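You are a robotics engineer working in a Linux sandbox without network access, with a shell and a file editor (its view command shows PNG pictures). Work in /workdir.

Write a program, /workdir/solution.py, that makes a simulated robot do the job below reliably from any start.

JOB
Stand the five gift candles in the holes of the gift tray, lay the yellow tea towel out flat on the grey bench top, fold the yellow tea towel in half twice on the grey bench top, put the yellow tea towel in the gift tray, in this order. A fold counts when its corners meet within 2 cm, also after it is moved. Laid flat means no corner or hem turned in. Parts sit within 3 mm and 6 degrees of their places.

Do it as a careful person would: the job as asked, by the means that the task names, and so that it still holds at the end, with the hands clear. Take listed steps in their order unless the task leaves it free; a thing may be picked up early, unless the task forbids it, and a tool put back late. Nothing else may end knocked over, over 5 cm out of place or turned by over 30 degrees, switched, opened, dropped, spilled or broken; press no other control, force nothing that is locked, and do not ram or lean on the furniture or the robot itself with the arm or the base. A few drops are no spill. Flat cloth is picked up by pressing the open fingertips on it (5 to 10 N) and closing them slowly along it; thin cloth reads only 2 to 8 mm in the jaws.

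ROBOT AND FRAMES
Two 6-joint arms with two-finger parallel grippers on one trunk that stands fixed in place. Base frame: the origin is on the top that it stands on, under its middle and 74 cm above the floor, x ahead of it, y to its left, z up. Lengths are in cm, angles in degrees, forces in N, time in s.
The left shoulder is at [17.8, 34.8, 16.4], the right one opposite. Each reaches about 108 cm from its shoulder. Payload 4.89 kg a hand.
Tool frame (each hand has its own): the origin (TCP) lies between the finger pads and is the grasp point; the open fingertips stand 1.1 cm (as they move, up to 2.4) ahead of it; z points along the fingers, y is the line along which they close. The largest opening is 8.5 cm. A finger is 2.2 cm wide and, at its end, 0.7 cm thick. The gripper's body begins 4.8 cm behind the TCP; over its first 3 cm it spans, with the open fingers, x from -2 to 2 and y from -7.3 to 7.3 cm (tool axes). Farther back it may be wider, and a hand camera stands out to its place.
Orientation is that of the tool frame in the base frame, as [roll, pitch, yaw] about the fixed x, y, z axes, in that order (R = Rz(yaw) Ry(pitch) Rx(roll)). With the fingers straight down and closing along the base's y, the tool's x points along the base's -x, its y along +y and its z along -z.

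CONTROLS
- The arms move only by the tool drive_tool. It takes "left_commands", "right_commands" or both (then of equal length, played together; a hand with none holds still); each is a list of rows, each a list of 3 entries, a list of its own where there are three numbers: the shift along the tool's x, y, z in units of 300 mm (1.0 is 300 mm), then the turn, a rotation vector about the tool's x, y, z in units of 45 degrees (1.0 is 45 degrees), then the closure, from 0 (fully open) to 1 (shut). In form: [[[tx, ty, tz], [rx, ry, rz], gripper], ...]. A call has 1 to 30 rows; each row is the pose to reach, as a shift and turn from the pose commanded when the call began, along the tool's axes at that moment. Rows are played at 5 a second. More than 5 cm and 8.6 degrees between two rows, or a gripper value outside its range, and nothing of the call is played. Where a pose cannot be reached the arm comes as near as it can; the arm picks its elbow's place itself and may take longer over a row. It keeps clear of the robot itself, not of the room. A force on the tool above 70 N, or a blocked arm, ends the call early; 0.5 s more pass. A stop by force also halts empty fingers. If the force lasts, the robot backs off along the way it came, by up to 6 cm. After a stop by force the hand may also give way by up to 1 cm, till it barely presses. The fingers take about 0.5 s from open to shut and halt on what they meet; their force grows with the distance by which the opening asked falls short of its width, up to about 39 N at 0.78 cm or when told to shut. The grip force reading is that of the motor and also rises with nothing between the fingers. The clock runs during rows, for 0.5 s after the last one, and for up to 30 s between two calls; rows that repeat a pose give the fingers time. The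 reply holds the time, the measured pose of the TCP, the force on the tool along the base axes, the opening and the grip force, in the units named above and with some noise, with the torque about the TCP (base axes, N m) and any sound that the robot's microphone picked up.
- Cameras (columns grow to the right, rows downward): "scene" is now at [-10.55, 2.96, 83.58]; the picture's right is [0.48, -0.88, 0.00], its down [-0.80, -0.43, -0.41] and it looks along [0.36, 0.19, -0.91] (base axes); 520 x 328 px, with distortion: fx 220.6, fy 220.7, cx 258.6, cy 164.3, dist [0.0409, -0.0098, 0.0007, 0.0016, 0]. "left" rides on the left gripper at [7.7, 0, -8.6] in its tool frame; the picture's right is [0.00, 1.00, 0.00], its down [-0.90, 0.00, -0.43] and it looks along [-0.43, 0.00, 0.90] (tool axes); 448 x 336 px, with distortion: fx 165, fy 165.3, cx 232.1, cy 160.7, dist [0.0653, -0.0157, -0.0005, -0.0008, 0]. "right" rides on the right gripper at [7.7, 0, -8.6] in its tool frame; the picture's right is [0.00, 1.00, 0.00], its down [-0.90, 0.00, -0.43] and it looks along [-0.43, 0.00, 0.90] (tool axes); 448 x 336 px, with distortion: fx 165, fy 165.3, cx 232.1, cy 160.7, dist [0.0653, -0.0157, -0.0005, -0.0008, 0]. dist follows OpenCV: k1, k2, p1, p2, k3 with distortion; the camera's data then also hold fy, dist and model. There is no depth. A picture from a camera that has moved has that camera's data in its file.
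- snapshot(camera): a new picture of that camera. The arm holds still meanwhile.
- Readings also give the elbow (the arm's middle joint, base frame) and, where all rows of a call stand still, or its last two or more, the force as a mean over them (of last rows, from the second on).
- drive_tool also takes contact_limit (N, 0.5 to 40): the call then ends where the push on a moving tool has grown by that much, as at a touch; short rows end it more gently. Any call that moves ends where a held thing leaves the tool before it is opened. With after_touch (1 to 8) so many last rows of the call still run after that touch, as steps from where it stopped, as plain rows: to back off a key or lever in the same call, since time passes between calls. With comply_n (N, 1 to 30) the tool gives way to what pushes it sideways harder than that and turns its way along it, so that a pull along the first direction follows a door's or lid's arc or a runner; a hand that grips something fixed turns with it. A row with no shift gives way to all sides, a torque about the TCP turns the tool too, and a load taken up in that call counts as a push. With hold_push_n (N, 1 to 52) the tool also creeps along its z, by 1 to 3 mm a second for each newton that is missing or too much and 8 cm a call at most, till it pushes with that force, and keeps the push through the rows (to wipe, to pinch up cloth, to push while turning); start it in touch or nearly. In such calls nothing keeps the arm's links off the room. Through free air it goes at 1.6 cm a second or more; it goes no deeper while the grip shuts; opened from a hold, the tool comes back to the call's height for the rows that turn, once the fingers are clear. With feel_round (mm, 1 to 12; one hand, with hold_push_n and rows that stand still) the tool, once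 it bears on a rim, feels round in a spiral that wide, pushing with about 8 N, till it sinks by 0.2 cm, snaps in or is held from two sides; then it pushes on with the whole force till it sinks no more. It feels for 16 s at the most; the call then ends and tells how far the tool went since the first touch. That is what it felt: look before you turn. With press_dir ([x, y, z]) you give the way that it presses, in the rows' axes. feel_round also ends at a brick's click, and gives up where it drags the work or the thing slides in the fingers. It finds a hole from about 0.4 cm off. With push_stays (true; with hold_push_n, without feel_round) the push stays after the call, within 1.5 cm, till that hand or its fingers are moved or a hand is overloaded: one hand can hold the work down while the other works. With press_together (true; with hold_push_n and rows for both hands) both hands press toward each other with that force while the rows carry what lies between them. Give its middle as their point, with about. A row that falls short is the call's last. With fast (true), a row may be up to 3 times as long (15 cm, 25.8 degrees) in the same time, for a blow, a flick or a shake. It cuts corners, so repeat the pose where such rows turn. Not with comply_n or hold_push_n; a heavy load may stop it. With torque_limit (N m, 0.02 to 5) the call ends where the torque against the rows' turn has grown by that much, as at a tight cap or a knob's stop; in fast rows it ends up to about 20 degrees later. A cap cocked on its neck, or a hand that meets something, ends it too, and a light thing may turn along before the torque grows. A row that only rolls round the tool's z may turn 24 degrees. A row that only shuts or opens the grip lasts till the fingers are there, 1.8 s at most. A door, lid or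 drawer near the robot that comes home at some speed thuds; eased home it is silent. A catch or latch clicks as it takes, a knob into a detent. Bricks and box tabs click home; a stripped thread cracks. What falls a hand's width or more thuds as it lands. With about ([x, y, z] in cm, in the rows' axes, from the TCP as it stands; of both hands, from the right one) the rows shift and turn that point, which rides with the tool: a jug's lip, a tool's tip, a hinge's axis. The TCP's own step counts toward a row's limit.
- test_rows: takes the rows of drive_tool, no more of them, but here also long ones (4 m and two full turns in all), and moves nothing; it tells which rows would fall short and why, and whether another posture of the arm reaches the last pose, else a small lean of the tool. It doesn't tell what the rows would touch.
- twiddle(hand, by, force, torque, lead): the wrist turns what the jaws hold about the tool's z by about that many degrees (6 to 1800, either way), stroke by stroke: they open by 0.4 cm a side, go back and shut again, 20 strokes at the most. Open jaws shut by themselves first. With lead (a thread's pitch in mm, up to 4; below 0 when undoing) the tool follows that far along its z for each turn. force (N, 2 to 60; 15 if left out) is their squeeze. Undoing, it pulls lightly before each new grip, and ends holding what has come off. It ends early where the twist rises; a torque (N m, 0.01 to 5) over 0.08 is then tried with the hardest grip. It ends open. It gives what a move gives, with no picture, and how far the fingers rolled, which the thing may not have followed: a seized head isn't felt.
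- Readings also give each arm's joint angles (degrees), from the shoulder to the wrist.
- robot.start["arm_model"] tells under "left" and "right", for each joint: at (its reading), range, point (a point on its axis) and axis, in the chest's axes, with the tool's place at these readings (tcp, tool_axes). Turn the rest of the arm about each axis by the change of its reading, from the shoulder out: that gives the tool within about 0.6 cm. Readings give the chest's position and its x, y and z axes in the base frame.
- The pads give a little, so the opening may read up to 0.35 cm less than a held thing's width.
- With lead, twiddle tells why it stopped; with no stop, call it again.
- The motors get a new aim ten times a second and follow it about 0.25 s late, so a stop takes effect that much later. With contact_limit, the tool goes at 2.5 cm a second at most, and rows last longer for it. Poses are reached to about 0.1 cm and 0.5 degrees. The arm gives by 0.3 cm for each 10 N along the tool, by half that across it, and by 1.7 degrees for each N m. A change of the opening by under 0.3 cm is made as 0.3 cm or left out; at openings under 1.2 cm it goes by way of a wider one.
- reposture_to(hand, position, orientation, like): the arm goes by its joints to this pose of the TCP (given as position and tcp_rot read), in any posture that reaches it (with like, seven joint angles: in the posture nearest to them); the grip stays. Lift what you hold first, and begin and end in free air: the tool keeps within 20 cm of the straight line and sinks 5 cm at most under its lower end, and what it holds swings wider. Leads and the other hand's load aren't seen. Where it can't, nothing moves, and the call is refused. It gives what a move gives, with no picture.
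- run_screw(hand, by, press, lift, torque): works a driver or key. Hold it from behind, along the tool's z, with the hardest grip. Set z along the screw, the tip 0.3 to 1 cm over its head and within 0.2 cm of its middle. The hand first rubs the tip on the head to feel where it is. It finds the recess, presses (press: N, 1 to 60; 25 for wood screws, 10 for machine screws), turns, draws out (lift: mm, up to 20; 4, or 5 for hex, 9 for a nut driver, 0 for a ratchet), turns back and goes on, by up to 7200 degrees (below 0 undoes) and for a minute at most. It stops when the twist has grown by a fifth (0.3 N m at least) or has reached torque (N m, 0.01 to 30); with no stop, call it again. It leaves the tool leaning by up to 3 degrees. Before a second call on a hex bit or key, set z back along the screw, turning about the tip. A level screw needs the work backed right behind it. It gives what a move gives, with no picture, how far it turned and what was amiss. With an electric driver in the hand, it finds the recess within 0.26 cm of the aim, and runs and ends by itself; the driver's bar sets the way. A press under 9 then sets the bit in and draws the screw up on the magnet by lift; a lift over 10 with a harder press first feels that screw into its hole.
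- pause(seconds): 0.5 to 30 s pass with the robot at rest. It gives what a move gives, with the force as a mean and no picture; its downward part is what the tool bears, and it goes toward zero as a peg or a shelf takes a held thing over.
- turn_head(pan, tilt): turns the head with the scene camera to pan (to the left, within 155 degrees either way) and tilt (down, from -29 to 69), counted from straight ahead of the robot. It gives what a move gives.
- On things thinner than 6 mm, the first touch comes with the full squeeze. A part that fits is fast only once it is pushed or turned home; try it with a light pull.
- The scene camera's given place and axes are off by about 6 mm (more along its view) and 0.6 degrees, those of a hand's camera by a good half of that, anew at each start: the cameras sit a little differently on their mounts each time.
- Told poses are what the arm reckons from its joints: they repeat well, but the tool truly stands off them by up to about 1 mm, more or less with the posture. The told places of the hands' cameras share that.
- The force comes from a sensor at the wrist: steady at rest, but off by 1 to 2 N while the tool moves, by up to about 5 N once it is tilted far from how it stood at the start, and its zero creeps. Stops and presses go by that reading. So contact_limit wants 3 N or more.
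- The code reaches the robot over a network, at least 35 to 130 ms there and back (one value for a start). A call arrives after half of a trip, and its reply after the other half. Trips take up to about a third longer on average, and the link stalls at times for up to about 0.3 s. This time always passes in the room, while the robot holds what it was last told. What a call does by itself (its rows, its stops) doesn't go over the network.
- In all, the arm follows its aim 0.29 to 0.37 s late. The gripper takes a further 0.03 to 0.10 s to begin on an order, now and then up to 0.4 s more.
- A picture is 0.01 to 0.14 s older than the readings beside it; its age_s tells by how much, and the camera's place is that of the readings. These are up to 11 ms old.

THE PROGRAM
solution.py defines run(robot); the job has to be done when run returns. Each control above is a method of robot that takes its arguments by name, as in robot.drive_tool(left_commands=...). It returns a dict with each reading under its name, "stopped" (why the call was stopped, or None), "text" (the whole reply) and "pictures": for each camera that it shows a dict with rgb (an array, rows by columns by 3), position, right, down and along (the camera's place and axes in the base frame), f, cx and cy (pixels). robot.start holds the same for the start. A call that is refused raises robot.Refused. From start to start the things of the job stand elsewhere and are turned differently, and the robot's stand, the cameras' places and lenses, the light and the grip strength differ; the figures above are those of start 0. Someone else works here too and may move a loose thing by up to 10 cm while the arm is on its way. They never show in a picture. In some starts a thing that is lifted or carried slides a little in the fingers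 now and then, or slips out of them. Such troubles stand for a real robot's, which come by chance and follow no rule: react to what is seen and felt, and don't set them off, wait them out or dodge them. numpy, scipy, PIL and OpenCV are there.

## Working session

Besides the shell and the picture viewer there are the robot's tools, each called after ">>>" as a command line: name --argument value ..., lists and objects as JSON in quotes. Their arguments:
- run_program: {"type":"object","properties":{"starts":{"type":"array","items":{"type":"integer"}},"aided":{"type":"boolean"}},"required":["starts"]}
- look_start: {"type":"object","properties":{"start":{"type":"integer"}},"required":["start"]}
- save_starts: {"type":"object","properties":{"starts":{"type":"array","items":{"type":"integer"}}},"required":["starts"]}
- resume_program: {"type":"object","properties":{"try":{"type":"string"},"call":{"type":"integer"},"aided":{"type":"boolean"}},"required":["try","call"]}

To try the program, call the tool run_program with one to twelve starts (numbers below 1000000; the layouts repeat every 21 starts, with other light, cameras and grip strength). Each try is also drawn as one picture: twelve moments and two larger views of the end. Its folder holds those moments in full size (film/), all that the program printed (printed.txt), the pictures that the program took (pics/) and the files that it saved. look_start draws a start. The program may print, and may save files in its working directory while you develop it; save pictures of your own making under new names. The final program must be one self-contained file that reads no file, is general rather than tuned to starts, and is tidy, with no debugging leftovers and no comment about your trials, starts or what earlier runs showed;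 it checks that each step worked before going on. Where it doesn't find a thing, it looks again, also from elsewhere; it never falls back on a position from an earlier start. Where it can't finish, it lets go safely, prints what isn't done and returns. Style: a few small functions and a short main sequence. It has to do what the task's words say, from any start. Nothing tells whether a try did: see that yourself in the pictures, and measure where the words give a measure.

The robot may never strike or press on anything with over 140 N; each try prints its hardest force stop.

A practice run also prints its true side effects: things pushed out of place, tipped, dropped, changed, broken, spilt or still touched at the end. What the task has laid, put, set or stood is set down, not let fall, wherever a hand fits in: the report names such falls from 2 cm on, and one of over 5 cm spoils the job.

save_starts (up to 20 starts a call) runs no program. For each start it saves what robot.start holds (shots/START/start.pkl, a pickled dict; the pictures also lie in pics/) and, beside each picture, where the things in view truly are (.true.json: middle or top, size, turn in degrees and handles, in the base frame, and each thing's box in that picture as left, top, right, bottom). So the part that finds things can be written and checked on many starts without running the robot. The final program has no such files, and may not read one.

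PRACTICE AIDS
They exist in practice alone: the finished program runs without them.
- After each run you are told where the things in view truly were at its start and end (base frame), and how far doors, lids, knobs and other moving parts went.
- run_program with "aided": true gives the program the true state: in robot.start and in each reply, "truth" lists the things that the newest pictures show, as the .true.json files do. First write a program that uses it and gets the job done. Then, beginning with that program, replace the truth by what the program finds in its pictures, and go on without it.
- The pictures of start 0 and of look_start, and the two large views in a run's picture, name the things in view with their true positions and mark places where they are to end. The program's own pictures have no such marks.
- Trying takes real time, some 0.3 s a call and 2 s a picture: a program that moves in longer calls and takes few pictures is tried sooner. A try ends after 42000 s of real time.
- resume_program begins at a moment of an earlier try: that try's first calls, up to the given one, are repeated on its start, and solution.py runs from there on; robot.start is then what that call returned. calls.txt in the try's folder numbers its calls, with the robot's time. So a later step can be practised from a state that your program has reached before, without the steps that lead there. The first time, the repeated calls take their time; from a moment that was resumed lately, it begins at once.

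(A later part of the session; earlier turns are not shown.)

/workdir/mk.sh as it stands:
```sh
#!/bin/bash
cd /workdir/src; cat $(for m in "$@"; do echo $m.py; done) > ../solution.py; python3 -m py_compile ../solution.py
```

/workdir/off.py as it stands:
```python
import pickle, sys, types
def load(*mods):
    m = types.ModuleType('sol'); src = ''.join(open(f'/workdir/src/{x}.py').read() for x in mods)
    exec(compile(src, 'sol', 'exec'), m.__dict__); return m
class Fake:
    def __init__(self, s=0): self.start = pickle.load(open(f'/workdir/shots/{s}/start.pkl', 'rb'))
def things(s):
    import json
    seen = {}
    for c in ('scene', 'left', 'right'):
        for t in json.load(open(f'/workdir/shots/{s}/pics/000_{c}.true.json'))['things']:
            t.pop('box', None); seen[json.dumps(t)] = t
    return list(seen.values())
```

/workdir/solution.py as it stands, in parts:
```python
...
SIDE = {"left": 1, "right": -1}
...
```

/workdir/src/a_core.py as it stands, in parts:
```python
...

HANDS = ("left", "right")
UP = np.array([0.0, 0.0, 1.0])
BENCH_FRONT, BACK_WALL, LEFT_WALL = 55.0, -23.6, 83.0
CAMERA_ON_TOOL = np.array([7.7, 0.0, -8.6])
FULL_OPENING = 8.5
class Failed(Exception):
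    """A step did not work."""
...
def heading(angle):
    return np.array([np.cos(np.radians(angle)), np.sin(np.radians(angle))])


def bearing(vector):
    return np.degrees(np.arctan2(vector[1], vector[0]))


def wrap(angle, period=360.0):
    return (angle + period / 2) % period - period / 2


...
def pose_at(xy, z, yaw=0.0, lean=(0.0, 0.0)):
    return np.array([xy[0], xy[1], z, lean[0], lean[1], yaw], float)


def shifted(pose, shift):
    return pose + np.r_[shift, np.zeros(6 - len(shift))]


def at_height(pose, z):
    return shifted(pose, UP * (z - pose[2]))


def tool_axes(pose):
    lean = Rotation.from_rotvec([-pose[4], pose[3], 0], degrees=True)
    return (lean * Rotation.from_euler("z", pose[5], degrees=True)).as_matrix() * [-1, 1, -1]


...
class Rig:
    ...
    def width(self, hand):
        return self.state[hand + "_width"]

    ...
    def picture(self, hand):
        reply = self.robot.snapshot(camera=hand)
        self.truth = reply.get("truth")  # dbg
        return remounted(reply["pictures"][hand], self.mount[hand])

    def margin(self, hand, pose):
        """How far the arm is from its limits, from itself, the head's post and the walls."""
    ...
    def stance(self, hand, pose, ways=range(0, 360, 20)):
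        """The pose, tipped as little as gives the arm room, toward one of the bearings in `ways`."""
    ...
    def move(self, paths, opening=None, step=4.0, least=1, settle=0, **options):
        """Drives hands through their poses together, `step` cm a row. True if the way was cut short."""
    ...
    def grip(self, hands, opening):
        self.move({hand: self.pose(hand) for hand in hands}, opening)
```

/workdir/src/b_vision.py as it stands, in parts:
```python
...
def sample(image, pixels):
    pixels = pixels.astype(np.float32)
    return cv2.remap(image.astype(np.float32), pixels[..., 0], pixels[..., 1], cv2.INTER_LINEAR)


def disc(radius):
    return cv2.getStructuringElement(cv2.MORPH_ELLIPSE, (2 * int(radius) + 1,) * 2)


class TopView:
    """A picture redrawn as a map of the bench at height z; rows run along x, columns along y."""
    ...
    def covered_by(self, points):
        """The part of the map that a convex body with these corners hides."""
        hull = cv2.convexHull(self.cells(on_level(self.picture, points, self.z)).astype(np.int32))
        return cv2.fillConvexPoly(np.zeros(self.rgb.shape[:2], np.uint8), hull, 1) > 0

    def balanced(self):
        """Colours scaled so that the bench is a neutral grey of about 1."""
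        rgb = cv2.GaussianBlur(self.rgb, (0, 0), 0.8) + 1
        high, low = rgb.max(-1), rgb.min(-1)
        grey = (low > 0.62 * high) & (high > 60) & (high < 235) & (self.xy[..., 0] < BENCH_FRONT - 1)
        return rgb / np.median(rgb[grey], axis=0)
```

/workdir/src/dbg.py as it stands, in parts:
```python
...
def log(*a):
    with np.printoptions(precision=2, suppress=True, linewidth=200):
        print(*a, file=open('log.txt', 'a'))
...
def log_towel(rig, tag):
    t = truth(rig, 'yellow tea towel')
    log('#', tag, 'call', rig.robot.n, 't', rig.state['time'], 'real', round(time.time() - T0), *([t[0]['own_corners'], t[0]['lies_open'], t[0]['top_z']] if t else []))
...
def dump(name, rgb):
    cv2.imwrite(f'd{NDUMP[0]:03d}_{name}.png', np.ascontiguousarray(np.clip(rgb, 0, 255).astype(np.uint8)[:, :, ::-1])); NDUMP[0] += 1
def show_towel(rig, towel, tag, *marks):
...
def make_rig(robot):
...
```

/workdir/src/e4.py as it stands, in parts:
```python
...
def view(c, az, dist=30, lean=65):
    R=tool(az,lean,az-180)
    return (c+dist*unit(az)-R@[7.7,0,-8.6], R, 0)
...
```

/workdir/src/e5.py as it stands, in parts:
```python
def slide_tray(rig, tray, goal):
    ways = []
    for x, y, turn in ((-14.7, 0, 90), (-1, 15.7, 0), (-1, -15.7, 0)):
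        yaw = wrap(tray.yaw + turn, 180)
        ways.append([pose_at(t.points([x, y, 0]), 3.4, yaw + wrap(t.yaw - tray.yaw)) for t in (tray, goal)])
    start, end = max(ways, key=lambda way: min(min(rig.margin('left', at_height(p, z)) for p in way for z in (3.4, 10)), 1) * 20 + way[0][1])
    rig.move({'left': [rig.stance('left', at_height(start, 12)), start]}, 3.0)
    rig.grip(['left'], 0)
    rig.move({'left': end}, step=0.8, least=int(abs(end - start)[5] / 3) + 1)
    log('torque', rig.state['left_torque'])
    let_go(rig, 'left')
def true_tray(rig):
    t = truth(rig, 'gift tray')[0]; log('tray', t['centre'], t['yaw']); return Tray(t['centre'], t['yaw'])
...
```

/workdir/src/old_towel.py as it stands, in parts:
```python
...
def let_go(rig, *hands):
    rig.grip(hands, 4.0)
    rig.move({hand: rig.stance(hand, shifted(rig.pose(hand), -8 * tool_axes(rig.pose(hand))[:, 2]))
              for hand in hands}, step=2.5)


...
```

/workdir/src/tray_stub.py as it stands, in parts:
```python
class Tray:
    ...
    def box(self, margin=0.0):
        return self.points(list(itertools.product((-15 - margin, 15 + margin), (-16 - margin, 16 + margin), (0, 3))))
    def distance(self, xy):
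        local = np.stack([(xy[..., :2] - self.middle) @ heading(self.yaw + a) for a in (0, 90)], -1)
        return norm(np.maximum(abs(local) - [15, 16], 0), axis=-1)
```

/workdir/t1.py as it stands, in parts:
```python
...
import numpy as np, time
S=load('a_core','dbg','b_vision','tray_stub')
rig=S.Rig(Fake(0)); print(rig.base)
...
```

```bash
cd /workdir && cp src/e_towel.py src/old_towel2.py && cat > src/e_towel.py <<'EOF'


# ---------------------------------------------------------------- seeing the towel

TOWEL_LENGTH, TOWEL_WIDTH = 49.3, 34.3
LANE = -15.7        # y of the middle of the strip of bench between the tray and the right arm
NEAR_LIMIT = 5.2    # x of the towel's near hem when it just clears the robot
OVERHANG = 2.5      # how far an edge stands out over the bench's front to be taken by its faces
INSET = 1.6         # how far from the side a corner is held


class Towel:
    """The towel's outline in one picture, or the part of it that lies around a place."""

    def __init__(self, picture, tray, around=None):
        self.view = view = TopView(picture, 0.2)
        red, green, blue = np.moveaxis(view.balanced(), -1, 0)
        self.yellowness = (green - blue) / (green + 0.03)
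        yellow = (self.yellowness > 0.26) & (green > 0.55 * red) & (green < 1.1 * red)
        yellow &= ~view.covered_by(tray.box(0.5)) & (view.xy[..., 0] < BENCH_FRONT + 12)
        if around is not None:
            yellow &= norm(view.xy - around, axis=-1) < 7
        yellow = cv2.morphologyEx(yellow.astype(np.uint8), cv2.MORPH_OPEN, disc(1))
        labels, count = ndimage.label(cv2.morphologyEx(yellow, cv2.MORPH_CLOSE, disc(1.4 * view.SCALE)))
        sizes = ndimage.sum(yellow, labels, range(1, count + 1))
        if count == 0 or sizes.max() < 5 * view.SCALE ** 2:
            raise Failed("the towel is not in view")
        self.mask = ndimage.binary_fill_holes(labels == 1 + sizes.argmax())
        self.area, self.middle = self.mask.sum() / view.SCALE ** 2, view.xy[self.mask].mean(0)
        cells = cv2.findContours(self.mask.astype(np.uint8), cv2.RETR_EXTERNAL, cv2.CHAIN_APPROX_NONE)[0][0][:, 0]
        self.outline = view.xy[cells[:, 1], cells[:, 0]]
        slope = np.tensordot([1, 1j], np.gradient(self.yellowness), 1)
        inside = ndimage.distance_transform_edt(self.mask) > view.SCALE
        self.skew = wrap(np.angle(np.sum(slope[inside] ** 2), deg=True) / 2, 90)
        self.far, self.near = (np.array([self.corner(self.skew + a), self.corner(self.skew - a)]) for a in (45, 135))

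    def tip(self, toward):
        """The point of the outline that lies farthest toward a bearing."""
        return self.outline[np.argmax(self.outline @ heading(toward))]

    def corner(self, toward):
        """The square corner that points toward a bearing."""
        near = self.outline[norm(self.outline - self.tip(toward), axis=1) < 3.5]
        return sum(np.max(near @ heading(a)) * heading(a) for a in (toward - 45, toward + 45))

    def misfit(self, length, width):
        """How far the outline is from a whole rectangle of this length along x and this width."""
        sides = [*(norm(self.far - self.near, axis=1) - length),
                 *(norm(np.diff([self.far, self.near], axis=1), axis=2)[:, 0] - width)]
        blunt = [norm(self.outline - corner, axis=1).min() for corner in (*self.far, *self.near)]
        log("misfit", np.array(sides), np.array(blunt), (self.area - length * width) / (length + width))  # dbg
        return np.abs([*sides, *blunt, (self.area - length * width) / (length + width)]).max()

    def covers(self, xy):
        return sample(self.mask, self.view.cells(xy)[None, None]).item() > 0.5

    def edge_from(self, toward, sense):
        """Points of the outline with their outward bearings, going round from a tip; sense 1 is clockwise."""
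        start = np.argmax(self.outline @ heading(toward))
        points = self.outline[(start - sense * np.arange(len(self.outline) // 2)) % len(self.outline)]
        return [(a, bearing(b - a) + 90 * sense) for a, b in zip(points[5::3], points[30::3])]


def park(rig, *hands):
    places = {"left": (46, 24), "right": (46, -52)}
    rig.move({hand: [rig.stance(hand, at_height(rig.pose(hand), max(rig.pose(hand)[2], 14))),
                     pose_at(places[hand], 22)] for hand in hands})


def look_down(rig, hand, xy, height):
    """A picture with the hand's camera straight above xy."""
    rig.move({hand: rig.stance(hand, pose_at(np.add(xy, (3.3, 0)), height - 11, 0, (25, 0)))}, FULL_OPENING)
    return rig.picture(hand)


def survey_towel(rig, tray):
    park(rig, "left")
    towel = Towel(look_down(rig, "right", (50, LANE), 54), tray)
    show_towel(rig, towel, "survey", *towel.far, *towel.near)  # dbg
    return towel


# ---------------------------------------------------------------- sliding the towel

def finger_reach(opening):
    return 2.4 - 1.3 * (opening / FULL_OPENING) ** 2.6


def skimming(pose, opening, gap):
    """The pose raised or lowered so that its lowest fingertip is `gap` above the bench."""
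    return at_height(pose, gap + abs(tool_axes(pose)[2]) @ [1.1, opening / 2 + 0.7, finger_reach(opening)])


def press_on(rig, poses):
    """Sets the fingertips down on what lies under them."""
    rig.move({hand: skimming(pose, rig.opening[hand], 0.9) for hand, pose in poses.items()}, step=2)
    rig.move({hand: rig.pose(hand) for hand in poses}, least=7, hold_push_n=7)


def slide(rig, places, pivot, *steps):
    """Moves the cloth under the fingertips; a step is (where the pivot goes, how far the cloth is turned by then)."""
    stops = np.array([[*pivot, 0]] + [[*xy, turn] for xy, turn in steps])
    stops = np.concatenate([np.linspace(a, b, 2 + int(abs(b - a)[2] / 15)) for a, b in zip(stops, stops[1:])])
    paths = {}
    for hand, place in places.items():
        arm = place - pivot
        paths[hand] = np.array([pose_at(xy + norm(arm) * heading(bearing(arm) + turn), 2, turn - stops[-1, 2] / 2)
                                for *xy, turn in stops])
        paths[hand][:, 3] = max(rig.stance(hand, pose, [0])[3] for pose in paths[hand])
    rig.move({hand: rig.stance(hand, at_height(path[0], 11)) for hand, path in paths.items()}, 6)
    press_on(rig, {hand: path[0] for hand, path in paths.items()})
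    rig.move({hand: path[1:] + rig.pose(hand) - path[0] for hand, path in paths.items()}, step=0.6, hold_push_n=8)
    rig.move({hand: rig.stance(hand, shifted(rig.pose(hand), 6 * UP)) for hand in paths})


def pull_in(rig, tray):
    """Slides the towel square onto the bench, with the fingertips off its middle as far as the turn needs."""
    for _ in range(4):
        towel = survey_towel(rig, tray)
        hem, out = towel.near.mean(0), towel.tip(0)[0] - BENCH_FRONT
        if out < 0.2 or out < 1.2 and hem[0] < NEAR_LIMIT + 0.7:
            break
        goal, turn, inward = np.array([NEAR_LIMIT, LANE]), -towel.skew, 7
        if towel.area < 800 or abs(turn) > 20 or hem[0] < NEAR_LIMIT + 0.7:
            hem, turn, inward = towel.middle, 0, 0
            goal = np.array([hem[0] - 9, LANE])
        aside = np.clip(4.5 * turn / norm(goal - hem), -11, 11)
        hand = "right" if aside > -2 else "left"
        if hand == "left":
            park(rig, "right")
        slide(rig, {hand: hem + inward * heading(-turn) + aside * heading(90 - turn)}, hem, (goal, turn))
    return towel


def push_out(rig, tray):
    """Slides the towel until its far edge stands out over the bench's front."""
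    for _ in range(4):
        towel = survey_towel(rig, tray)
        left, right = towel.far
        if abs(towel.far[:, 0] - BENCH_FRONT - OVERHANG).max() < 0.6 and abs(left[1] + 1.5) < 4.5:
            return towel
        goal = (BENCH_FRONT + OVERHANG + 0.1, np.clip(left[1], -2, 1.5))
        slide(rig, {"left": left - (8, 3), "right": right - (8, -3)}, left, (goal, 90 - bearing(left - right)))
    raise Failed("the towel does not slide to the bench's edge")


def turn_folded(rig, towel):
    """Gives the once folded towel a quarter turn."""
    slide(rig, {"left": towel.middle + (-8, 11), "right": towel.middle + (8, -11)}, towel.middle,
          ((38, -19), -20), ((38, -19), -50), ((BENCH_FRONT + OVERHANG - TOWEL_WIDTH / 2, -13), -90 - towel.skew))


# ---------------------------------------------------------------- holding the towel

def hem_pose(rig, hand, xy, z, pitch, ahead=0.0, opening=0.0):
    """The pose with the wrist tipped toward `ahead` by about `pitch`, and the lower fingertip at xy and z."""
    for more in (0, 8, -8, 16, -16, 24, -24, 32, -32, 40):
        pose = pose_at(xy, z, ahead - 90 * SIDE[hand], (pitch + more) * heading(ahead))
        _, across, along = tool_axes(pose).T
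        pose = shifted(pose, -SIDE[hand] * opening / 2 * across - finger_reach(opening) * along)
        if rig.margin(hand, pose) > 0.3:
            return pose
    raise Failed(f"the {hand} hand can't hold the towel at {np.round(xy)}")


def fingertips(rig):
    return np.array([rig.pose(hand)[:3] + finger_reach(0) * tool_axes(rig.pose(hand))[:, 2] for hand in HANDS])


def span_of(rig):
    return norm(np.subtract(*fingertips(rig)))


def carry(rig, paths, step, **options):
    if rig.move(paths, step=step, **options) and not options or min(map(rig.width, paths)) < 0.08:
        raise Failed("the towel is not in the fingers")
    rig.picture("right"); log_towel(rig, "carry")  # dbg


def carry_edge(rig, origin, steps, ahead=0.0, span=None, step=1.5, **options):
    """Moves both hands side by side, facing `ahead`; a step is (way ahead from the origin, height, pitch)."""
    aside = (span or span_of(rig)) / 2 * heading(ahead + 90)
    carry(rig, {hand: [hem_pose(rig, hand, origin + way * heading(ahead) + SIDE[hand] * aside, z, pitch, ahead)
                       for way, z, pitch in steps] for hand in HANDS}, step, **options)


def slip_out(rig, ahead, *shifts):
    """Lifts the upper fingers and draws the lower ones away; a shift is (way ahead, way up)."""
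    tips = dict(zip(HANDS, fingertips(rig)))
    pitch = {hand: rig.pose(hand)[3:5] @ heading(ahead) for hand in HANDS}
    rig.move({hand: [hem_pose(rig, hand, tip[:2] + way * heading(ahead), tip[2] + up, pitch[hand], ahead, 3)
                     for way, up in ((0, 0), *shifts)] for hand, tip in tips.items()}, 3, step=1.2, least=4)
    rig.picture("right"); log_towel(rig, "slip_out")  # dbg


def take_far_edge(rig, tray):
    """Takes the far corners by their faces, from outside the bench; gives the length of cloth in the jaws."""
    corners = dict(zip(HANDS, push_out(rig, tray).far))

    def poses(*places, opening=7):
        return {hand: [hem_pose(rig, hand, (BENCH_FRONT + out, corner[1] - INSET * SIDE[hand]), z, 50, 0, opening)
                       for out, z in places] for hand, corner in corners.items()}

    rig.move(poses((2, 9), (5.5, 2)), 7)
    for hand, corner in corners.items():
        near = Towel(rig.picture(hand), tray, corner)
        corners[hand] = near.corner(45 * SIDE[hand])
        show_towel(rig, near, "hem", corners[hand])  # dbg
        if norm(corners[hand] - corner) > 2:
            raise Failed("the towel's corner is not where it was")
    rig.move(poses((5.5, -3.5), (1, -3.5), (0.8, -1.5), (0.7, 0.3)), step=1.2)
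    rig.move(poses((0.5, 0.3), opening=0), 0, least=12, settle=1)
    log("widths", [rig.width(hand) for hand in HANDS])  # dbg
    return (corners["left"][0] + corners["right"][0]) / 2 - BENCH_FRONT - 1.1


def hang(rig, xy, length, clearance=1.5):
    """Lifts the held edge until the cloth hangs still above xy."""
    carry_edge(rig, fingertips(rig).mean(0)[:2], [(0, 6, 40)], step=2.5)
    carry_edge(rig, xy, [(0, length - 8, 0)], step=2.5)
    carry_edge(rig, xy, [(0, length + clearance, 0)], step=0.8)
    rig.pause(1.5)


def lay_down(rig, landing, length, ahead=0.0, floor=0.0, pitch=50):
    """Lowers the hanging cloth while moving ahead, so that it lies flat from the landing place on."""
    steps = (0, length + 1.5, 0), (2, length, 0), (8, length - 4, 10), (length - 2, 6, pitch), (length, 1.1, pitch)
    carry_edge(rig, landing, np.add(steps, (0, floor, 0)), ahead)


# ---------------------------------------------------------------- spreading the towel

def pinch_pose(rig, hand, tray, towel, toward):
    """The first place along the edge from a tip with room for one finger on the cloth and one beside it."""
    for place, outward in towel.edge_from(toward, SIDE[hand]):
        inner, outer = place - 3.6 * heading(outward), place + heading(outward)
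        if towel.covers(inner) and inner[0] < BENCH_FRONT - 2.5 and min(map(tray.distance, (inner, outer))) > 2:
            yaw = wrap(outward, 360 if abs(wrap(outward)) < 115 else 180) - 90 * SIDE[hand]
            for lean in (0, 15, -15, 30, -30):
                pose = pose_at((inner + outer) / 2, 2.5, yaw, lean * heading(yaw))
                if rig.margin(hand, pose) > 0.5:
                    return place, pose, inner - outer
    raise Failed(f"the {hand} hand can't get at the towel's edge")


def pinch_tip(rig, hand, tray, towel, toward):
    """Holds the cloth down with one finger and scoops its edge up with the other."""
    place, pose, stroke = pinch_pose(rig, hand, tray, towel, toward)
    rig.move({hand: rig.stance(hand, at_height(pose, 11))}, norm(stroke))
    near = Towel(rig.picture(hand), tray, place)
    moved = min(near.outline - place, key=norm)
    show_towel(rig, near, "near", place, place + moved)  # dbg
    if norm(moved) > 2.5:
        raise Failed("the towel's edge is not where it was")
    press_on(rig, {hand: shifted(pose, moved)})
    rig.move({hand: shifted(rig.pose(hand), stroke / 2)}, 0, least=14, settle=2, hold_push_n=7)
    log("pinch", hand, rig.pose(hand), "->", rig.width(hand))  # dbg
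    carry(rig, {hand: shifted(rig.pose(hand), 0.6 * UP)}, 1)


def stretch(rig):
    """Lifts the towel clear of the bench and draws it taut between the hands; gives their distance."""
    carry_edge(rig, (40, LANE), [(2, 18, 0), (0, 51, 0)], span=span_of(rig) - 1, step=3)
    carry_edge(rig, (40, LANE), [(0, 51, 0)], span=58, step=0.5, contact_limit=3.5)
    log("span", span_of(rig))  # dbg
    return span_of(rig) - 1


def drag_on(rig, span):
    """Lowers the towel in front of the bench and draws it on over the edge, which strokes it open."""
    end = np.interp(span, (34, 44), (21, 26))
    steps = (62, 51, 0), (62, 20, 0), (48, 14, 0), (32, 8, 0)
    carry_edge(rig, (0, max(LANE, span / 2 - 39)), steps, span=span, step=2.5)
    carry_edge(rig, (end, LANE), [(4, 7, 0), (0, 1.5, 0)], span=min(span, 36), step=2.5)
    slip_out(rig, 0, (-2.5, 0), (1, 2), (1, 8))


def spread_towel(rig, tray):
    for attempt in range(4):
        towel = pull_in(rig, tray)
        if towel.misfit(TOWEL_LENGTH, TOWEL_WIDTH) < 1.2:
            return
        if towel.area > 1300 and norm(np.subtract(*towel.far)) > TOWEL_WIDTH - 4:
            length = TOWEL_LENGTH - take_far_edge(rig, tray)
            hang(rig, (22, LANE), length)
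        else:
            for hand, toward in (("right", -45), ("left", 45)) if attempt else (("right", -20), ("left", 90)):
                pinch_tip(rig, hand, tray, towel, toward)
            span, length = stretch(rig), TOWEL_LENGTH - 3.5
            if not 29 < span < 35:
                drag_on(rig, span)
                continue
            carry_edge(rig, (22, LANE), [(0, 51, 0)], span=span)
        lay_down(rig, (22, LANE), length, pitch=20)
        slip_out(rig, 0, (3, 2), (0, 8))
    raise Failed("the towel does not lie flat")


# ---------------------------------------------------------------- folding the towel

def fold(rig, tray, length):
    """Takes up the far edge, lays the lower half down toward the robot and the upper half back on it."""
    held = take_far_edge(rig, tray)
    hem, radius = np.array([51, fingertips(rig)[:, 1].mean()]), length / 2 - held - 0.4
    hang(rig, hem, length - held)
    arc = [(*(radius * heading(angle) - (length / 2, -0.2)), pitch)
           for angle, pitch in ((95, 10), (78, 10), (60, 10), (42, 32), (25, 50))]
    carry_edge(rig, hem, [(-2, length - held, 0), (-9, length - held - 5, 0), *arc[:3]], step=1.2)
    expected = [hem + (0, SIDE[hand] * (span_of(rig) / 2 + INSET)) for hand in HANDS]
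    near = [Towel(rig.picture(hand), tray, place) for hand, place in zip(HANDS, expected)]
    left, right = near[0].corner(45), near[1].corner(-45)
    show_towel(rig, near[0], "under", left); show_towel(rig, near[1], "under", right)  # dbg
    ahead = bearing(left - right) - 90
    carry_edge(rig, (left + right) / 2, [*arc[3:], (-held - 0.3, 1.4, 50)], ahead, step=1.2)
    slip_out(rig, ahead, (4, 0), (4, 7))


def put_in_tray(rig, tray):
    length = TOWEL_WIDTH / 2 - take_far_edge(rig, tray)
    ahead = wrap(tray.yaw + 45, 180) - 45
    landing = tray.points([-2.9, 0, 0])[:2] - 10.3 * heading(ahead)
    hang(rig, (46, fingertips(rig)[:, 1].mean()), length, 8)
    carry_edge(rig, (42, 3), [(0, length + 8, 0)], ahead / 2)
    carry_edge(rig, landing, [(2, length + 8, 0), (1, length + 2.5, 0)], ahead)
    lay_down(rig, landing, length, ahead, 0.5, 28)
    slip_out(rig, ahead, (2.2, 0.8), (2.5, 9))
EOF
python3 - <<'EOF'
s=open('/workdir/src/a_core.py').read()
s=s.replace('HANDS = ("left", "right")\n','HANDS = ("left", "right")\nSIDE = {"left": 1, "right": -1}\n')
open('/workdir/src/a_core.py','w').write(s)
e=open('/workdir/src/e5.py').read()
open('/workdir/src/x6.py','w').write(e[:e.index('def run')].replace("let_go(rig, 'left')","rig.grip(['left'], 3); rig.move({'left': rig.stance('left', at_height(rig.pose('left'), 12))})")+'''def finish(rig, tray, stage=0):
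    if stage <= 0: spread_towel(rig, tray); log('STAGE flat', rig.robot.n)
    if stage <= 1: fold(rig, tray, TOWEL_LENGTH); log('STAGE fold1', rig.robot.n)
    if stage <= 2:
        towel = survey_towel(rig, tray); towel.misfit(TOWEL_LENGTH / 2, TOWEL_WIDTH)
        turn_folded(rig, towel)
    if stage <= 3: fold(rig, tray, TOWEL_WIDTH); log('STAGE fold2', rig.robot.n)
    survey_towel(rig, tray).misfit(TOWEL_WIDTH / 2, TOWEL_LENGTH / 2)
    put_in_tray(rig, tray)
    park(rig, 'right'); p = look_down(rig, 'left', (40, 20), 40); log_towel(rig, 'STAGE tray'); true_tray(rig)
    dump('tray', TopView(p, 1).rgb[360:40:-1, 640:290:-1])
def run(robot):
    rig = make_rig(robot); tray = true_tray(rig)
    try:
        park(rig, 'right'); park(rig, 'left')
        yaw = round(tray.yaw / 90) * 90
        goal = Tray((np.clip(tray.middle[0] + 3, 34, 37), 20 if yaw % 180 else 21), yaw); log('goal', goal.middle, yaw)
        slide_tray(rig, tray, goal)
        look_down(rig, 'left', (40, 20), 40); tray = true_tray(rig)
        finish(rig, tray)
    except Failed as e:
        log('FAILED', e); rig.picture('right'); log_towel(rig, 'end')
''')
EOF
sed -i 's/^    rig.picture("right"); log_towel(rig, "carry")  # dbg/    if step < 1.6 and len(paths) > 1: rig.picture("right"); log_towel(rig, "carry")  # dbg/' src/e_towel.py
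./mk.sh a_core dbg b_vision tray_stub e_towel x6
cat > dry.py <<'EOF'
"""Kinematic dry run of towel moves with canned vision."""
import sys, os; sys.path.insert(0,'/workdir'); sys.path.insert(0,'/workdir/src')
import off, cam, numpy as np
from scipy.spatial.transform import Rotation as R
class Kin(off.Fake):
    class Refused(Exception): pass
    def __init__(s, n=4):
        super().__init__(n); s.st = dict(s.start, stopped=None, text='')
    def drive_tool(s, **k):
        for h in ('left','right'):
            rows = k.get(h+'_commands')
            if not rows: continue
            A = R.from_euler('xyz', s.st[h+'_tcp_rot'], degrees=True); pt, pr = np.zeros(3), R.identity()
            assert len(rows) <= 30
            for t, r, g in rows:
                t, r = np.array(t)*30, R.from_rotvec(np.array(r)*45, degrees=True)
                assert np.linalg.norm(t-pt) <= 5 and np.degrees((pr.inv()*r).magnitude()) <= 8.6
                pt, pr = t, r
            s.st = dict(s.st, **{h+'_position': s.st[h+'_position']+A.apply(t), h+'_tcp_rot': (A*r).as_euler('xyz', degrees=True), h+'_width': max(0.2, 8.5*(1-g))})
            n = len(rows)
        s.st['time'] = round(s.st['time'] + n/5 + 0.8, 1)
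        return s.st
    def pause(s, seconds): return s.st
    def snapshot(s, camera): return dict(s.st, pictures={camera: cam.load('/workdir/runs/018_start4/pics/118_right.png')})
EOF
cat > /tmp/t.py <<'EOF'
import sys,os; sys.path.insert(0,'/workdir'); os.chdir('/tmp')
from dry import *
m=off.load('a_core','dbg','b_vision','tray_stub','e_towel'); 
if os.path.exists('log.txt'): os.remove('log.txt')
rig=m.make_rig(Kin()); tray=m.Tray((34,20),90)
m.park(rig,'right'); t=m.survey_towel(rig,tray); print(t.misfit(49.3,34.3), t.skew)
m.pull_in(rig,tray)
m.pinch_tip(rig,'right',tray,t,-45); m.pinch_tip(rig,'left',tray,t,100)
m.stretch(rig)
for sp in (22,32,45,57): m.drag_on(rig,sp)
l=49.3-m.take_far_edge(rig,tray); m.hang(rig,(22,m.LANE),l); m.lay_down(rig,(22,m.LANE),l,pitch=20); m.slip_out(rig,0,(3,2),(0,8))
m.fold(rig,tray,49.3); t.middle=np.array([39,-16]); m.turn_folded(rig,t)
for yaw in (90,0): m.put_in_tray(rig,m.Tray((34,20),yaw))
EOF
python3 /tmp/t.py; grep '!!\|misfit' /tmp/log.txt
```

```text
28.350561091476585 -0.04843460402474875
   !! 
   !! 
   !! 
misfit [ 3.11  1.1   0.5  28.35] [0.28 0.85 0.2  0.57] 1.2202153110047873
   !! 
   !! 
   !! 
   !! 
   !! 
   !! 
   !! margin right -0.1 [ 12.2  -15.68   4.77   3.33   5.77   0.02]
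   !! 
   !! 
   !! 
   !! 
   !! 
   !! 
   !! 
   !! margin right -0.1 [ 12.2  -15.68   4.77   3.33   5.77   0.02]
   !! 
   !! 
   !! 
   !! 
   !! 
   !! 
   !! 
   !! margin right -0.1 [ 12.2  -15.68   4.77   3.33   5.77   0.02]
   !! 
   !! 
   !! 
   !! 
   !! 
   !! 
   !! 
   !! margin right -0.1 [ 12.2  -15.68   4.77   3.33   5.77   0.02]
   !! 
   !! 
   !! 
   !! 
   !! 
   !! 
   !! 
   !! 
   !! 
   !! 
   !! 
   !! 
   !! 
   !! 
   !! 
   !! 
   !! 
   !! 
   !! 
   !! 
   !! 
   !! 
   !! 
   !! 
   !! 
   !! 
   !! 
   !! 
   !! 
   !! 
   !! 
   !! 
   !! 
   !! 
   !! 
   !! 
   !! 
   !! 
   !! 
   !! 
   !! 
   !! 
   !! 
   !! 
   !! 
   !! 
   !! 
   !! 
   !! 
   !! 
   !! 
   !! 
   !! 
   !! 
   !! 
   !! 
   !! 
   !! 
   !! 
   !! 
   !! 
   !! 
   !! 
   !! 
   !! 
   !! 
   !! 
   !! 
   !! 
   !! 
   !! 
   !! 
   !! 
   !! 
   !! 
   !! 
   !! 
   !! 
   !! 
   !! 
   !! 
   !! 
```

```bash
cd /workdir && sed -i "s/stopped=None, text=''/stopped=None, text='time'/" dry.py && sed -i 's/tray=m.Tray((34,20),90)/tray=m.Tray((29.7,19.4),92)/' /tmp/t.py && python3 /tmp/t.py; grep '!!\|misfit' /tmp/log.txt | head
```

```text
1.101424332091831 -0.041018267452784585
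misfit [0.5  1.1  0.5  0.91] [0.28 0.85 0.45 0.57] 0.3460526315789509
   !! margin right -0.0 [ 12.2  -15.62   4.77   3.33   5.77   0.02]
   !! margin right -0.0 [ 12.2  -15.62   4.77   3.33   5.77   0.02]
   !! margin right -0.0 [ 12.2  -15.62   4.77   3.33   5.77   0.02]
   !! margin right -0.0 [ 12.2  -15.62   4.77   3.33   5.77   0.02]
```

```bash
cd /workdir && sed -i 's/= 49.3, 34.3$/= 49.6, 34.6/' src/e_towel.py && ./mk.sh a_core dbg b_vision tray_stub e_towel x6
```

```text
(no output)
```

>>> run_program --starts '[0,1,3,9,11,17]' --aided true

```text
start 0: the program ran to its end; ended at 334 s after 156 calls; force stops 0; side effects: none; picture: runs/021_start0/film.png
truly, at the start (base frame, cm): gift tray middle [33.3, 18.9, 1.5], turned 99.0 degrees; gift candle middle [47.7, 43.4, 3.5], turned -168.0 degrees; gift candle middle [39.5, 46.7, 3.5], turned 89.0 degrees; gift candle middle [18.2, 48.7, 3.5], turned 90.0 degrees; gift candle middle [29.9, 45.8, 3.5], turned -149.0 degrees; gift candle middle [20.6, 40.1, 2.6], turned 84.0 degrees; yellow tea towel middle [34.6, -14.5, 1.9], its own corners [[24.3, -20.6, 0.1], [30.4, -13.4, 0.1], [32.1, -1.0, 4.6], [46.0, -18.6, 0.1]], 22% lying open; grey bench top top [15.7, -10.4, 0.0], turned -90.0 degrees; gift tray top [33.8, 16.0, 0.5], turned 99.0 degrees; green t-shirt middle [15.7, 69.3, 3.6], its own corners (two of the hem, then the upper outer ends) [[23.6, 69.0, 0.3], [16.1, 67.1, 0.2], [13.8, 79.3, 0.1], [21.6, 62.2, 0.3]], the middle of its top edge [6.3, 74.6, 0.2], 18% lying open; candle board middle [32.7, 46.9, 0.5], turned 89.0 degrees; tealight pack middle [49.2, -46.8, 1.0], turned 93.0 degrees; birthday candle pack middle [41.4, -46.8, 0.9], turned 93.0 degrees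; matchbox middle [33.8, -46.8, 0.8], turned 93.0 degrees
truly, at the end (base frame, cm): gift tray middle [36.4, 19.8, 1.5], turned 91.0 degrees; gift candle middle [39.5, 46.7, 3.5], turned 89.0 degrees; gift candle middle [18.2, 48.7, 3.5], turned 90.0 degrees; gift candle middle [29.9, 45.8, 3.5], turned -149.0 degrees; gift candle middle [20.6, 40.1, 2.6], turned 84.0 degrees; yellow tea towel middle [41.3, -13.1, -1.0], its own corners [[16.2, -21.7, 0.5], [30.4, -1.9, 0.2], [57.5, -2.5, -12.0], [54.3, -26.0, -7.9]], 65% lying open; grey bench top top [15.7, -10.4, 0.0], turned -90.0 degrees; gift tray top [36.4, 16.9, 0.5], turned 91.0 degrees; matchbox middle [33.8, -46.8, 0.8], turned 93.0 degrees; birthday candle pack middle [41.4, -46.8, 0.9], turned 93.0 degrees; green mailer right inner wall middle [39.5, -58.6, 0.2], turned to 0.0 degrees (shut 90.0, open 0.0); green mailer right wall top middle [39.5, -62.1, 0.2], turned to 0.0 degrees (shut 90.0, open 0.0)
truly, parts that move: green mailer right inner wall turns from 90 (shut) to 0 (open) degrees: 0 at the start, 0 to 0 on the way, 0 at the end; green mailer right wall top turns from 90 (shut) to 0 (open) degrees: 0 at the start, 0 to 0 on the way, 0 at the end; green mailer right front ear turns from 90 (shut) to 0 (open) degrees: -0 at the start, -0 to -0 on the way, -0 at the end; green mailer right outer wall turns from 90 (shut) to 0 (open) degrees: -0 at the start, -0 to -0 on the way, -0 at the end; green mailer right back ear turns from 90 (shut) to 0 (open) degrees: 0 at the start, 0 to 0 on the way, 0 at the end; green mailer front wall turns from 90 (shut) to 0 (open) degrees: 0 at the start, 0 to 0 on the way, 0 at the end

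start 1: the program ran to its end; ended at 38 s after 21 calls; force stops 0; side effects: gs towel is still touched; picture: runs/021_start1/film.png
truly, at the start (base frame, cm): gift tray middle [35.3, 21.2, 1.5], turned -86.0 degrees; gift candle middle [49.9, 48.5, 3.5], turned 97.0 degrees; gift candle middle [43.1, 47.7, 3.5], turned 97.0 degrees; gift candle middle [36.4, 46.8, 3.5], turned 97.0 degrees; gift candle middle [29.6, 46.0, 3.5], turned 97.0 degrees; gift candle middle [23.9, 46.5, 3.5], turned 119.0 degrees; yellow tea towel middle [39.0, -8.9, 2.1], its own corners [[28.8, -15.9, 0.1], [33.8, -7.3, 0.1], [34.6, -0.3, 0.9], [53.5, -11.9, 0.1]], 24% lying open; grey bench top top [15.7, -10.4, 0.0], turned -90.0 degrees; gift tray top [35.1, 24.1, 0.5], turned -86.0 degrees; green t-shirt middle [15.7, 69.3, 3.6], its own corners (two of the hem, then the upper outer ends) [[23.6, 69.0, 0.3], [16.1, 67.1, 0.2], [13.8, 79.3, 0.1], [21.6, 62.2, 0.3]], the middle of its top edge [6.3, 74.6, 0.2], 18% lying open; candle board middle [36.4, 46.8, 0.5], turned 97.0 degrees
truly, at the end (base frame, cm): gift tray middle [36.9, 20.0, 1.5], turned -90.0 degrees; yellow tea towel middle [39.0, -9.0, 2.0], its own corners [[28.8, -15.9, 0.1], [33.8, -7.3, 0.1], [35.2, 4.9, 3.7], [52.2, -13.8, 0.9]], 24% lying open; grey bench top top [15.7, -10.4, 0.0], turned -90.0 degrees; gift tray top [36.9, 22.9, 0.5], turned -90.0 degrees; tealight pack middle [49.2, -46.8, 1.0], turned 93.0 degrees; birthday candle pack middle [41.4, -46.8, 0.9], turned 93.0 degrees; matchbox middle [33.8, -46.8, 0.8], turned 93.0 degrees
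truly, parts that move: green mailer right inner wall turns from 90 (shut) to 0 (open) degrees: 0 at the start, 0 to 0 on the way, 0 at the end; green mailer right wall top turns from 90 (shut) to 0 (open) degrees: 0 at the start, 0 to 0 on the way, 0 at the end; green mailer right outer wall turns from 90 (shut) to 0 (open) degrees: -0 at the start, -0 to -0 on the way, -0 at the end

start 3: the program ran to its end; ended at 344 s after 160 calls; force stops 0; side effects: none; picture: runs/021_start3/film.png
truly, at the start (base frame, cm): gift tray middle [29.6, 10.3, 1.5], turned 60.0 degrees; gift candle middle [50.9, 46.9, 3.5], turned 97.0 degrees; gift candle middle [44.4, 37.1, 1.9], turned 2.0 degrees; gift candle middle [37.8, 53.0, 1.9], turned 4.0 degrees; gift candle middle [32.2, 36.6, 1.9], turned -173.0 degrees; gift candle middle [17.4, 30.1, 1.9], turned 87.0 degrees; yellow tea towel middle [35.5, -19.3, 2.1], its own corners [[24.1, -24.9, 0.1], [31.1, -18.0, 0.1], [35.5, -11.6, 4.8], [52.5, -25.9, 0.2]], 24% lying open; grey bench top top [15.7, -10.4, 0.0], turned -90.0 degrees; gift tray top [28.2, 7.7, 0.5], turned 60.0 degrees; tealight pack middle [49.2, -46.8, 1.0], turned 93.0 degrees; birthday candle pack middle [41.4, -46.8, 0.9], turned 93.0 degrees; matchbox middle [33.8, -46.8, 0.8], turned 93.0 degrees; green mailer right inner wall middle [39.5, -58.6, 0.2], turned to 0.0 degrees (shut 90.0, open 0.0); green mailer right front ear middle [48.6, -66.7, 0.2], turned to -0.0 degrees (shut 90.0, open 0.0); green mailer right wall top middle [39.5, -62.1, 0.2], turned to 0.0 degrees (shut 90.0, open 0.0)
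truly, at the end (base frame, cm): gift tray middle [34.0, 20.0, 1.5], turned 90.0 degrees; gift candle middle [50.9, 46.9, 3.5], turned 97.0 degrees; gift candle middle [37.8, 53.0, 1.9], turned 4.0 degrees; yellow tea towel middle [45.5, -15.9, -2.8], its own corners [[58.0, -32.8, -16.8], [57.9, 1.0, -16.4], [23.4, 0.9, 0.2], [24.0, -33.3, 1.2]], 71% lying open; grey bench top top [15.7, -10.4, 0.0], turned -90.0 degrees; gift tray top [34.0, 17.1, 0.5], turned 90.0 degrees; tealight pack middle [49.2, -46.8, 1.0], turned 93.0 degrees; birthday candle pack middle [41.4, -46.8, 0.9], turned 93.0 degrees; matchbox middle [33.8, -46.8, 0.8], turned 93.0 degrees; green mailer right inner wall middle [39.5, -58.6, 0.2], turned to 0.0 degrees (shut 90.0, open 0.0); green mailer right front ear middle [48.6, -66.7, 0.2], turned to -0.0 degrees (shut 90.0, open 0.0); green mailer right wall top middle [39.5, -62.1, 0.2], turned to 0.0 degrees (shut 90.0, open 0.0)
truly, parts that move: green mailer right inner wall turns from 90 (shut) to 0 (open) degrees: 0 at the start, 0 to 0 on the way, 0 at the end; green mailer right front ear turns from 90 (shut) to 0 (open) degrees: -0 at the start, -0 to -0 on the way, -0 at the end; green mailer right wall top turns from 90 (shut) to 0 (open) degrees: 0 at the start, 0 to 0 on the way, 0 at the end; green mailer right outer wall turns from 90 (shut) to 0 (open) degrees: -0 at the start, -0 to -0 on the way, -0 at the end; green mailer right back ear turns from 90 (shut) to 0 (open) degrees: 0 at the start, 0 to 0 on the way, 0 at the end; green mailer right lid wing turns from 90 (shut) to 0 (open) degrees: 0 at the start, 0 to 0 on the way, 0 at the end

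start 9: the program ran to its end; ended at 34 s after 19 calls; force stops 0; side effects: none; picture: runs/021_start9/film.png
truly, at the start (base frame, cm): gift tray middle [33.4, 17.9, 1.5], turned 13.0 degrees; gift candle middle [38.5, 52.5, 1.9], turned 4.0 degrees; gift candle middle [41.4, 38.8, 3.1], turned 169.0 degrees; gift candle middle [28.2, 37.3, 1.9], turned -177.0 degrees; gift candle middle [30.1, 46.8, 3.5], turned 93.0 degrees; gift candle middle [22.8, 53.2, 1.9], turned -8.0 degrees; yellow tea towel middle [33.7, -16.8, 2.0], its own corners [[23.5, -23.9, 0.1], [28.8, -15.7, 0.1], [29.3, -8.9, 0.8], [51.0, -20.7, 0.1]], 23% lying open; grey bench top top [15.7, -10.4, 0.0], turned -90.0 degrees; gift tray top [30.6, 17.2, 0.5], turned 13.0 degrees; green t-shirt middle [15.7, 69.3, 3.6], its own corners (two of the hem, then the upper outer ends) [[23.6, 69.0, 0.3], [16.1, 67.1, 0.2], [13.8, 79.3, 0.1], [21.6, 62.2, 0.3]], the middle of its top edge [6.3, 74.6, 0.2], 18% lying open; candle board middle [35.5, 44.2, 0.5], turned 90.0 degrees; tealight pack middle [49.2, -46.8, 1.0], turned 93.0 degrees; birthday candle pack middle [41.4, -46.8, 0.9], turned 93.0 degrees
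truly, at the end (base frame, cm): gift tray middle [36.2, 21.0, 1.5], turned 1.0 degrees; gift candle middle [38.5, 52.5, 1.9], turned 4.0 degrees; gift candle middle [41.5, 39.9, 3.1], turned 172.0 degrees; gift candle middle [28.1, 39.4, 1.9], turned -179.0 degrees; gift candle middle [30.2, 47.8, 3.5], turned 91.0 degrees; gift candle middle [22.8, 53.2, 1.9], turned -8.0 degrees; yellow tea towel middle [33.7, -16.8, 1.9], its own corners [[23.5, -23.9, 0.1], [28.8, -15.7, 0.1], [29.4, -8.9, 0.6], [50.9, -20.8, 0.1]], 23% lying open; grey bench top top [15.7, -10.4, 0.0], turned -90.0 degrees; gift tray top [33.3, 21.0, 0.5], turned 1.0 degrees; tealight pack middle [49.2, -46.8, 1.0], turned 93.0 degrees; birthday candle pack middle [41.4, -46.8, 0.9], turned 93.0 degrees; matchbox middle [33.8, -46.8, 0.8], turned 93.0 degrees; candle board middle [35.5, 45.0, 0.5], turned 87.0 degrees
truly, parts that move: green mailer right inner wall turns from 90 (shut) to 0 (open) degrees: 0 at the start, 0 to 0 on the way, 0 at the end; green mailer right wall top turns from 90 (shut) to 0 (open) degrees: 0 at the start, 0 to 0 on the way, 0 at the end; green mailer right front ear turns from 90 (shut) to 0 (open) degrees: -0 at the start, -0 to -0 on the way, -0 at the end; green mailer right outer wall turns from 90 (shut) to 0 (open) degrees: -0 at the start, -0 to -0 on the way, -0 at the end

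start 11: the program ran to its end; ended at 141 s after 68 calls; force stops 0; side effects: none; picture: runs/021_start11/film.png
truly, at the start (base frame, cm): gift tray middle [35.2, 17.5, 1.5], turned 10.0 degrees; gift candle middle [48.9, 43.3, 3.5], turned 82.0 degrees; gift candle middle [42.2, 44.2, 3.5], turned 82.0 degrees; gift candle middle [35.4, 45.2, 3.5], turned 82.0 degrees; gift candle middle [28.7, 46.2, 3.5], turned 82.0 degrees; gift candle middle [20.3, 48.5, 3.5], turned -130.0 degrees; yellow tea towel middle [39.7, -8.3, 2.2], its own corners [[28.4, -13.7, 0.1], [34.9, -6.3, 0.1], [38.4, -4.2, 3.4], [53.6, -9.2, 0.1]], 20% lying open; grey bench top top [15.7, -10.4, 0.0], turned -90.0 degrees; gift tray top [32.3, 17.0, 0.5], turned 10.0 degrees; green t-shirt middle [15.7, 69.3, 3.6], its own corners (two of the hem, then the upper outer ends) [[23.6, 69.0, 0.3], [16.1, 67.1, 0.2], [13.8, 79.3, 0.1], [21.6, 62.2, 0.3]], the middle of its top edge [6.3, 74.6, 0.2], 18% lying open; candle board middle [35.4, 45.2, 0.5], turned 82.0 degrees; tealight pack middle [49.2, -46.8, 1.0], turned 93.0 degrees; birthday candle pack middle [41.4, -46.8, 0.9], turned 93.0 degrees
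truly, at the end (base frame, cm): gift tray middle [36.9, 21.0, 1.5], turned 0.0 degrees; gift candle middle [48.9, 43.3, 3.5], turned 82.0 degrees; gift candle middle [42.2, 44.2, 3.5], turned 82.0 degrees; gift candle middle [35.4, 45.2, 3.5], turned 82.0 degrees; gift candle middle [28.7, 46.2, 3.5], turned 82.0 degrees; gift candle middle [20.3, 48.5, 3.5], turned -130.0 degrees; yellow tea towel middle [26.8, -15.7, 0.6], its own corners [[53.3, -27.6, 0.2], [47.4, -4.9, 0.1], [5.1, -7.8, 1.1], [11.0, -22.5, 0.1]], 64% lying open; grey bench top top [15.7, -10.4, 0.0], turned -90.0 degrees; gift tray top [34.0, 21.0, 0.5], turned 0.0 degrees; candle board middle [35.4, 45.2, 0.5], turned 82.0 degrees; tealight pack middle [49.2, -46.8, 1.0], turned 93.0 degrees; birthday candle pack middle [41.4, -46.8, 0.9], turned 93.0 degrees; matchbox middle [33.8, -46.8, 0.8], turned 93.0 degrees
truly, parts that move: green mailer right inner wall turns from 90 (shut) to 0 (open) degrees: 0 at the start, 0 to 0 on the way, 0 at the end; green mailer right wall top turns from 90 (shut) to 0 (open) degrees: 0 at the start, 0 to 0 on the way, 0 at the end; green mailer right outer wall turns from 90 (shut) to 0 (open) degrees: -0 at the start, -0 to -0 on the way, -0 at the end; green mailer right front ear turns from 90 (shut) to 0 (open) degrees: -0 at the start, -0 to -0 on the way, -0 at the end

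start 17: the program ran to its end; ended at 274 s after 126 calls; force stops 0; side effects: none; picture: runs/021_start17/film.png
truly, at the start (base frame, cm): gift tray middle [30.2, 19.7, 1.5], turned 101.0 degrees; gift candle middle [48.8, 44.6, 3.5], turned 90.0 degrees; gift candle middle [42.0, 44.5, 3.5], turned 90.0 degrees; gift candle middle [35.8, 52.6, 1.9], turned -178.0 degrees; gift candle middle [27.7, 43.7, 3.5], turned 142.0 degrees; gift candle middle [21.6, 44.4, 3.5], turned 90.0 degrees; yellow tea towel middle [32.2, -14.5, 2.0], its own corners [[21.5, -19.4, 0.1], [27.7, -12.0, 0.1], [30.4, 1.8, 0.1], [48.7, -18.0, 0.1]], 24% lying open; grey bench top top [15.7, -10.4, 0.0], turned -90.0 degrees; gift tray top [30.8, 16.8, 0.5], turned 101.0 degrees; tealight pack middle [49.2, -46.8, 1.0], turned 93.0 degrees; green t-shirt middle [15.7, 69.3, 3.6], its own corners (two of the hem, then the upper outer ends) [[23.6, 69.0, 0.3], [16.1, 67.1, 0.2], [13.8, 79.3, 0.1], [21.6, 62.2, 0.3]], the middle of its top edge [6.3, 74.6, 0.2], 18% lying open; birthday candle pack middle [41.4, -46.8, 0.9], turned 93.0 degrees; candle board middle [35.2, 44.5, 0.5], turned 90.0 degrees; matchbox middle [33.8, -46.8, 0.8], turned 93.0 degrees
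truly, at the end (base frame, cm): gift tray middle [34.0, 19.8, 1.5], turned 91.0 degrees; gift candle middle [42.0, 44.5, 3.5], turned 90.0 degrees; gift candle middle [35.8, 52.6, 1.9], turned -178.0 degrees; gift candle middle [27.7, 43.7, 3.5], turned 142.0 degrees; gift candle middle [21.6, 44.4, 3.5], turned 90.0 degrees; yellow tea towel middle [40.3, -18.8, -0.9], its own corners [[15.7, -25.4, 0.1], [17.9, -1.3, 1.1], [55.8, -4.3, -10.2], [54.9, -28.4, -8.6]], 70% lying open; grey bench top top [15.7, -10.4, 0.0], turned -90.0 degrees; matchbox middle [33.8, -46.8, 0.8], turned 93.0 degrees; birthday candle pack middle [41.4, -46.8, 0.9], turned 93.0 degrees; green mailer right inner wall middle [39.5, -58.6, 0.2], turned to 0.0 degrees (shut 90.0, open 0.0); green mailer right wall top middle [39.5, -62.1, 0.2], turned to 0.0 degrees (shut 90.0, open 0.0); green mailer right lid wing middle [21.3, -67.7, 0.2], turned to 0.0 degrees (shut 90.0, open 0.0); green mailer right back ear middle [30.5, -66.7, 0.2], turned to 0.0 degrees (shut 90.0, open 0.0); green mailer right outer wall middle [39.5, -65.7, 0.2], turned to -0.0 degrees (shut 90.0, open 0.0)
truly, parts that move: green mailer right inner wall turns from 90 (shut) to 0 (open) degrees: 0 at the start, 0 to 0 on the way, 0 at the end; green mailer right wall top turns from 90 (shut) to 0 (open) degrees: 0 at the start, 0 to 0 on the way, 0 at the end; green mailer right front ear turns from 90 (shut) to 0 (open) degrees: -0 at the start, -0 to -0 on the way, -0 at the end; green mailer right outer wall turns from 90 (shut) to 0 (open) degrees: -0 at the start, -0 to -0 on the way, -0 at the end; green mailer right lid wing turns from 90 (shut) to 0 (open) degrees: 0 at the start, 0 to 0 on the way,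 0 at the end; green mailer right back ear turns from 90 (shut) to 0 (open) degrees: 0 at the start, 0 to 0 on the way, 0 at the end
```

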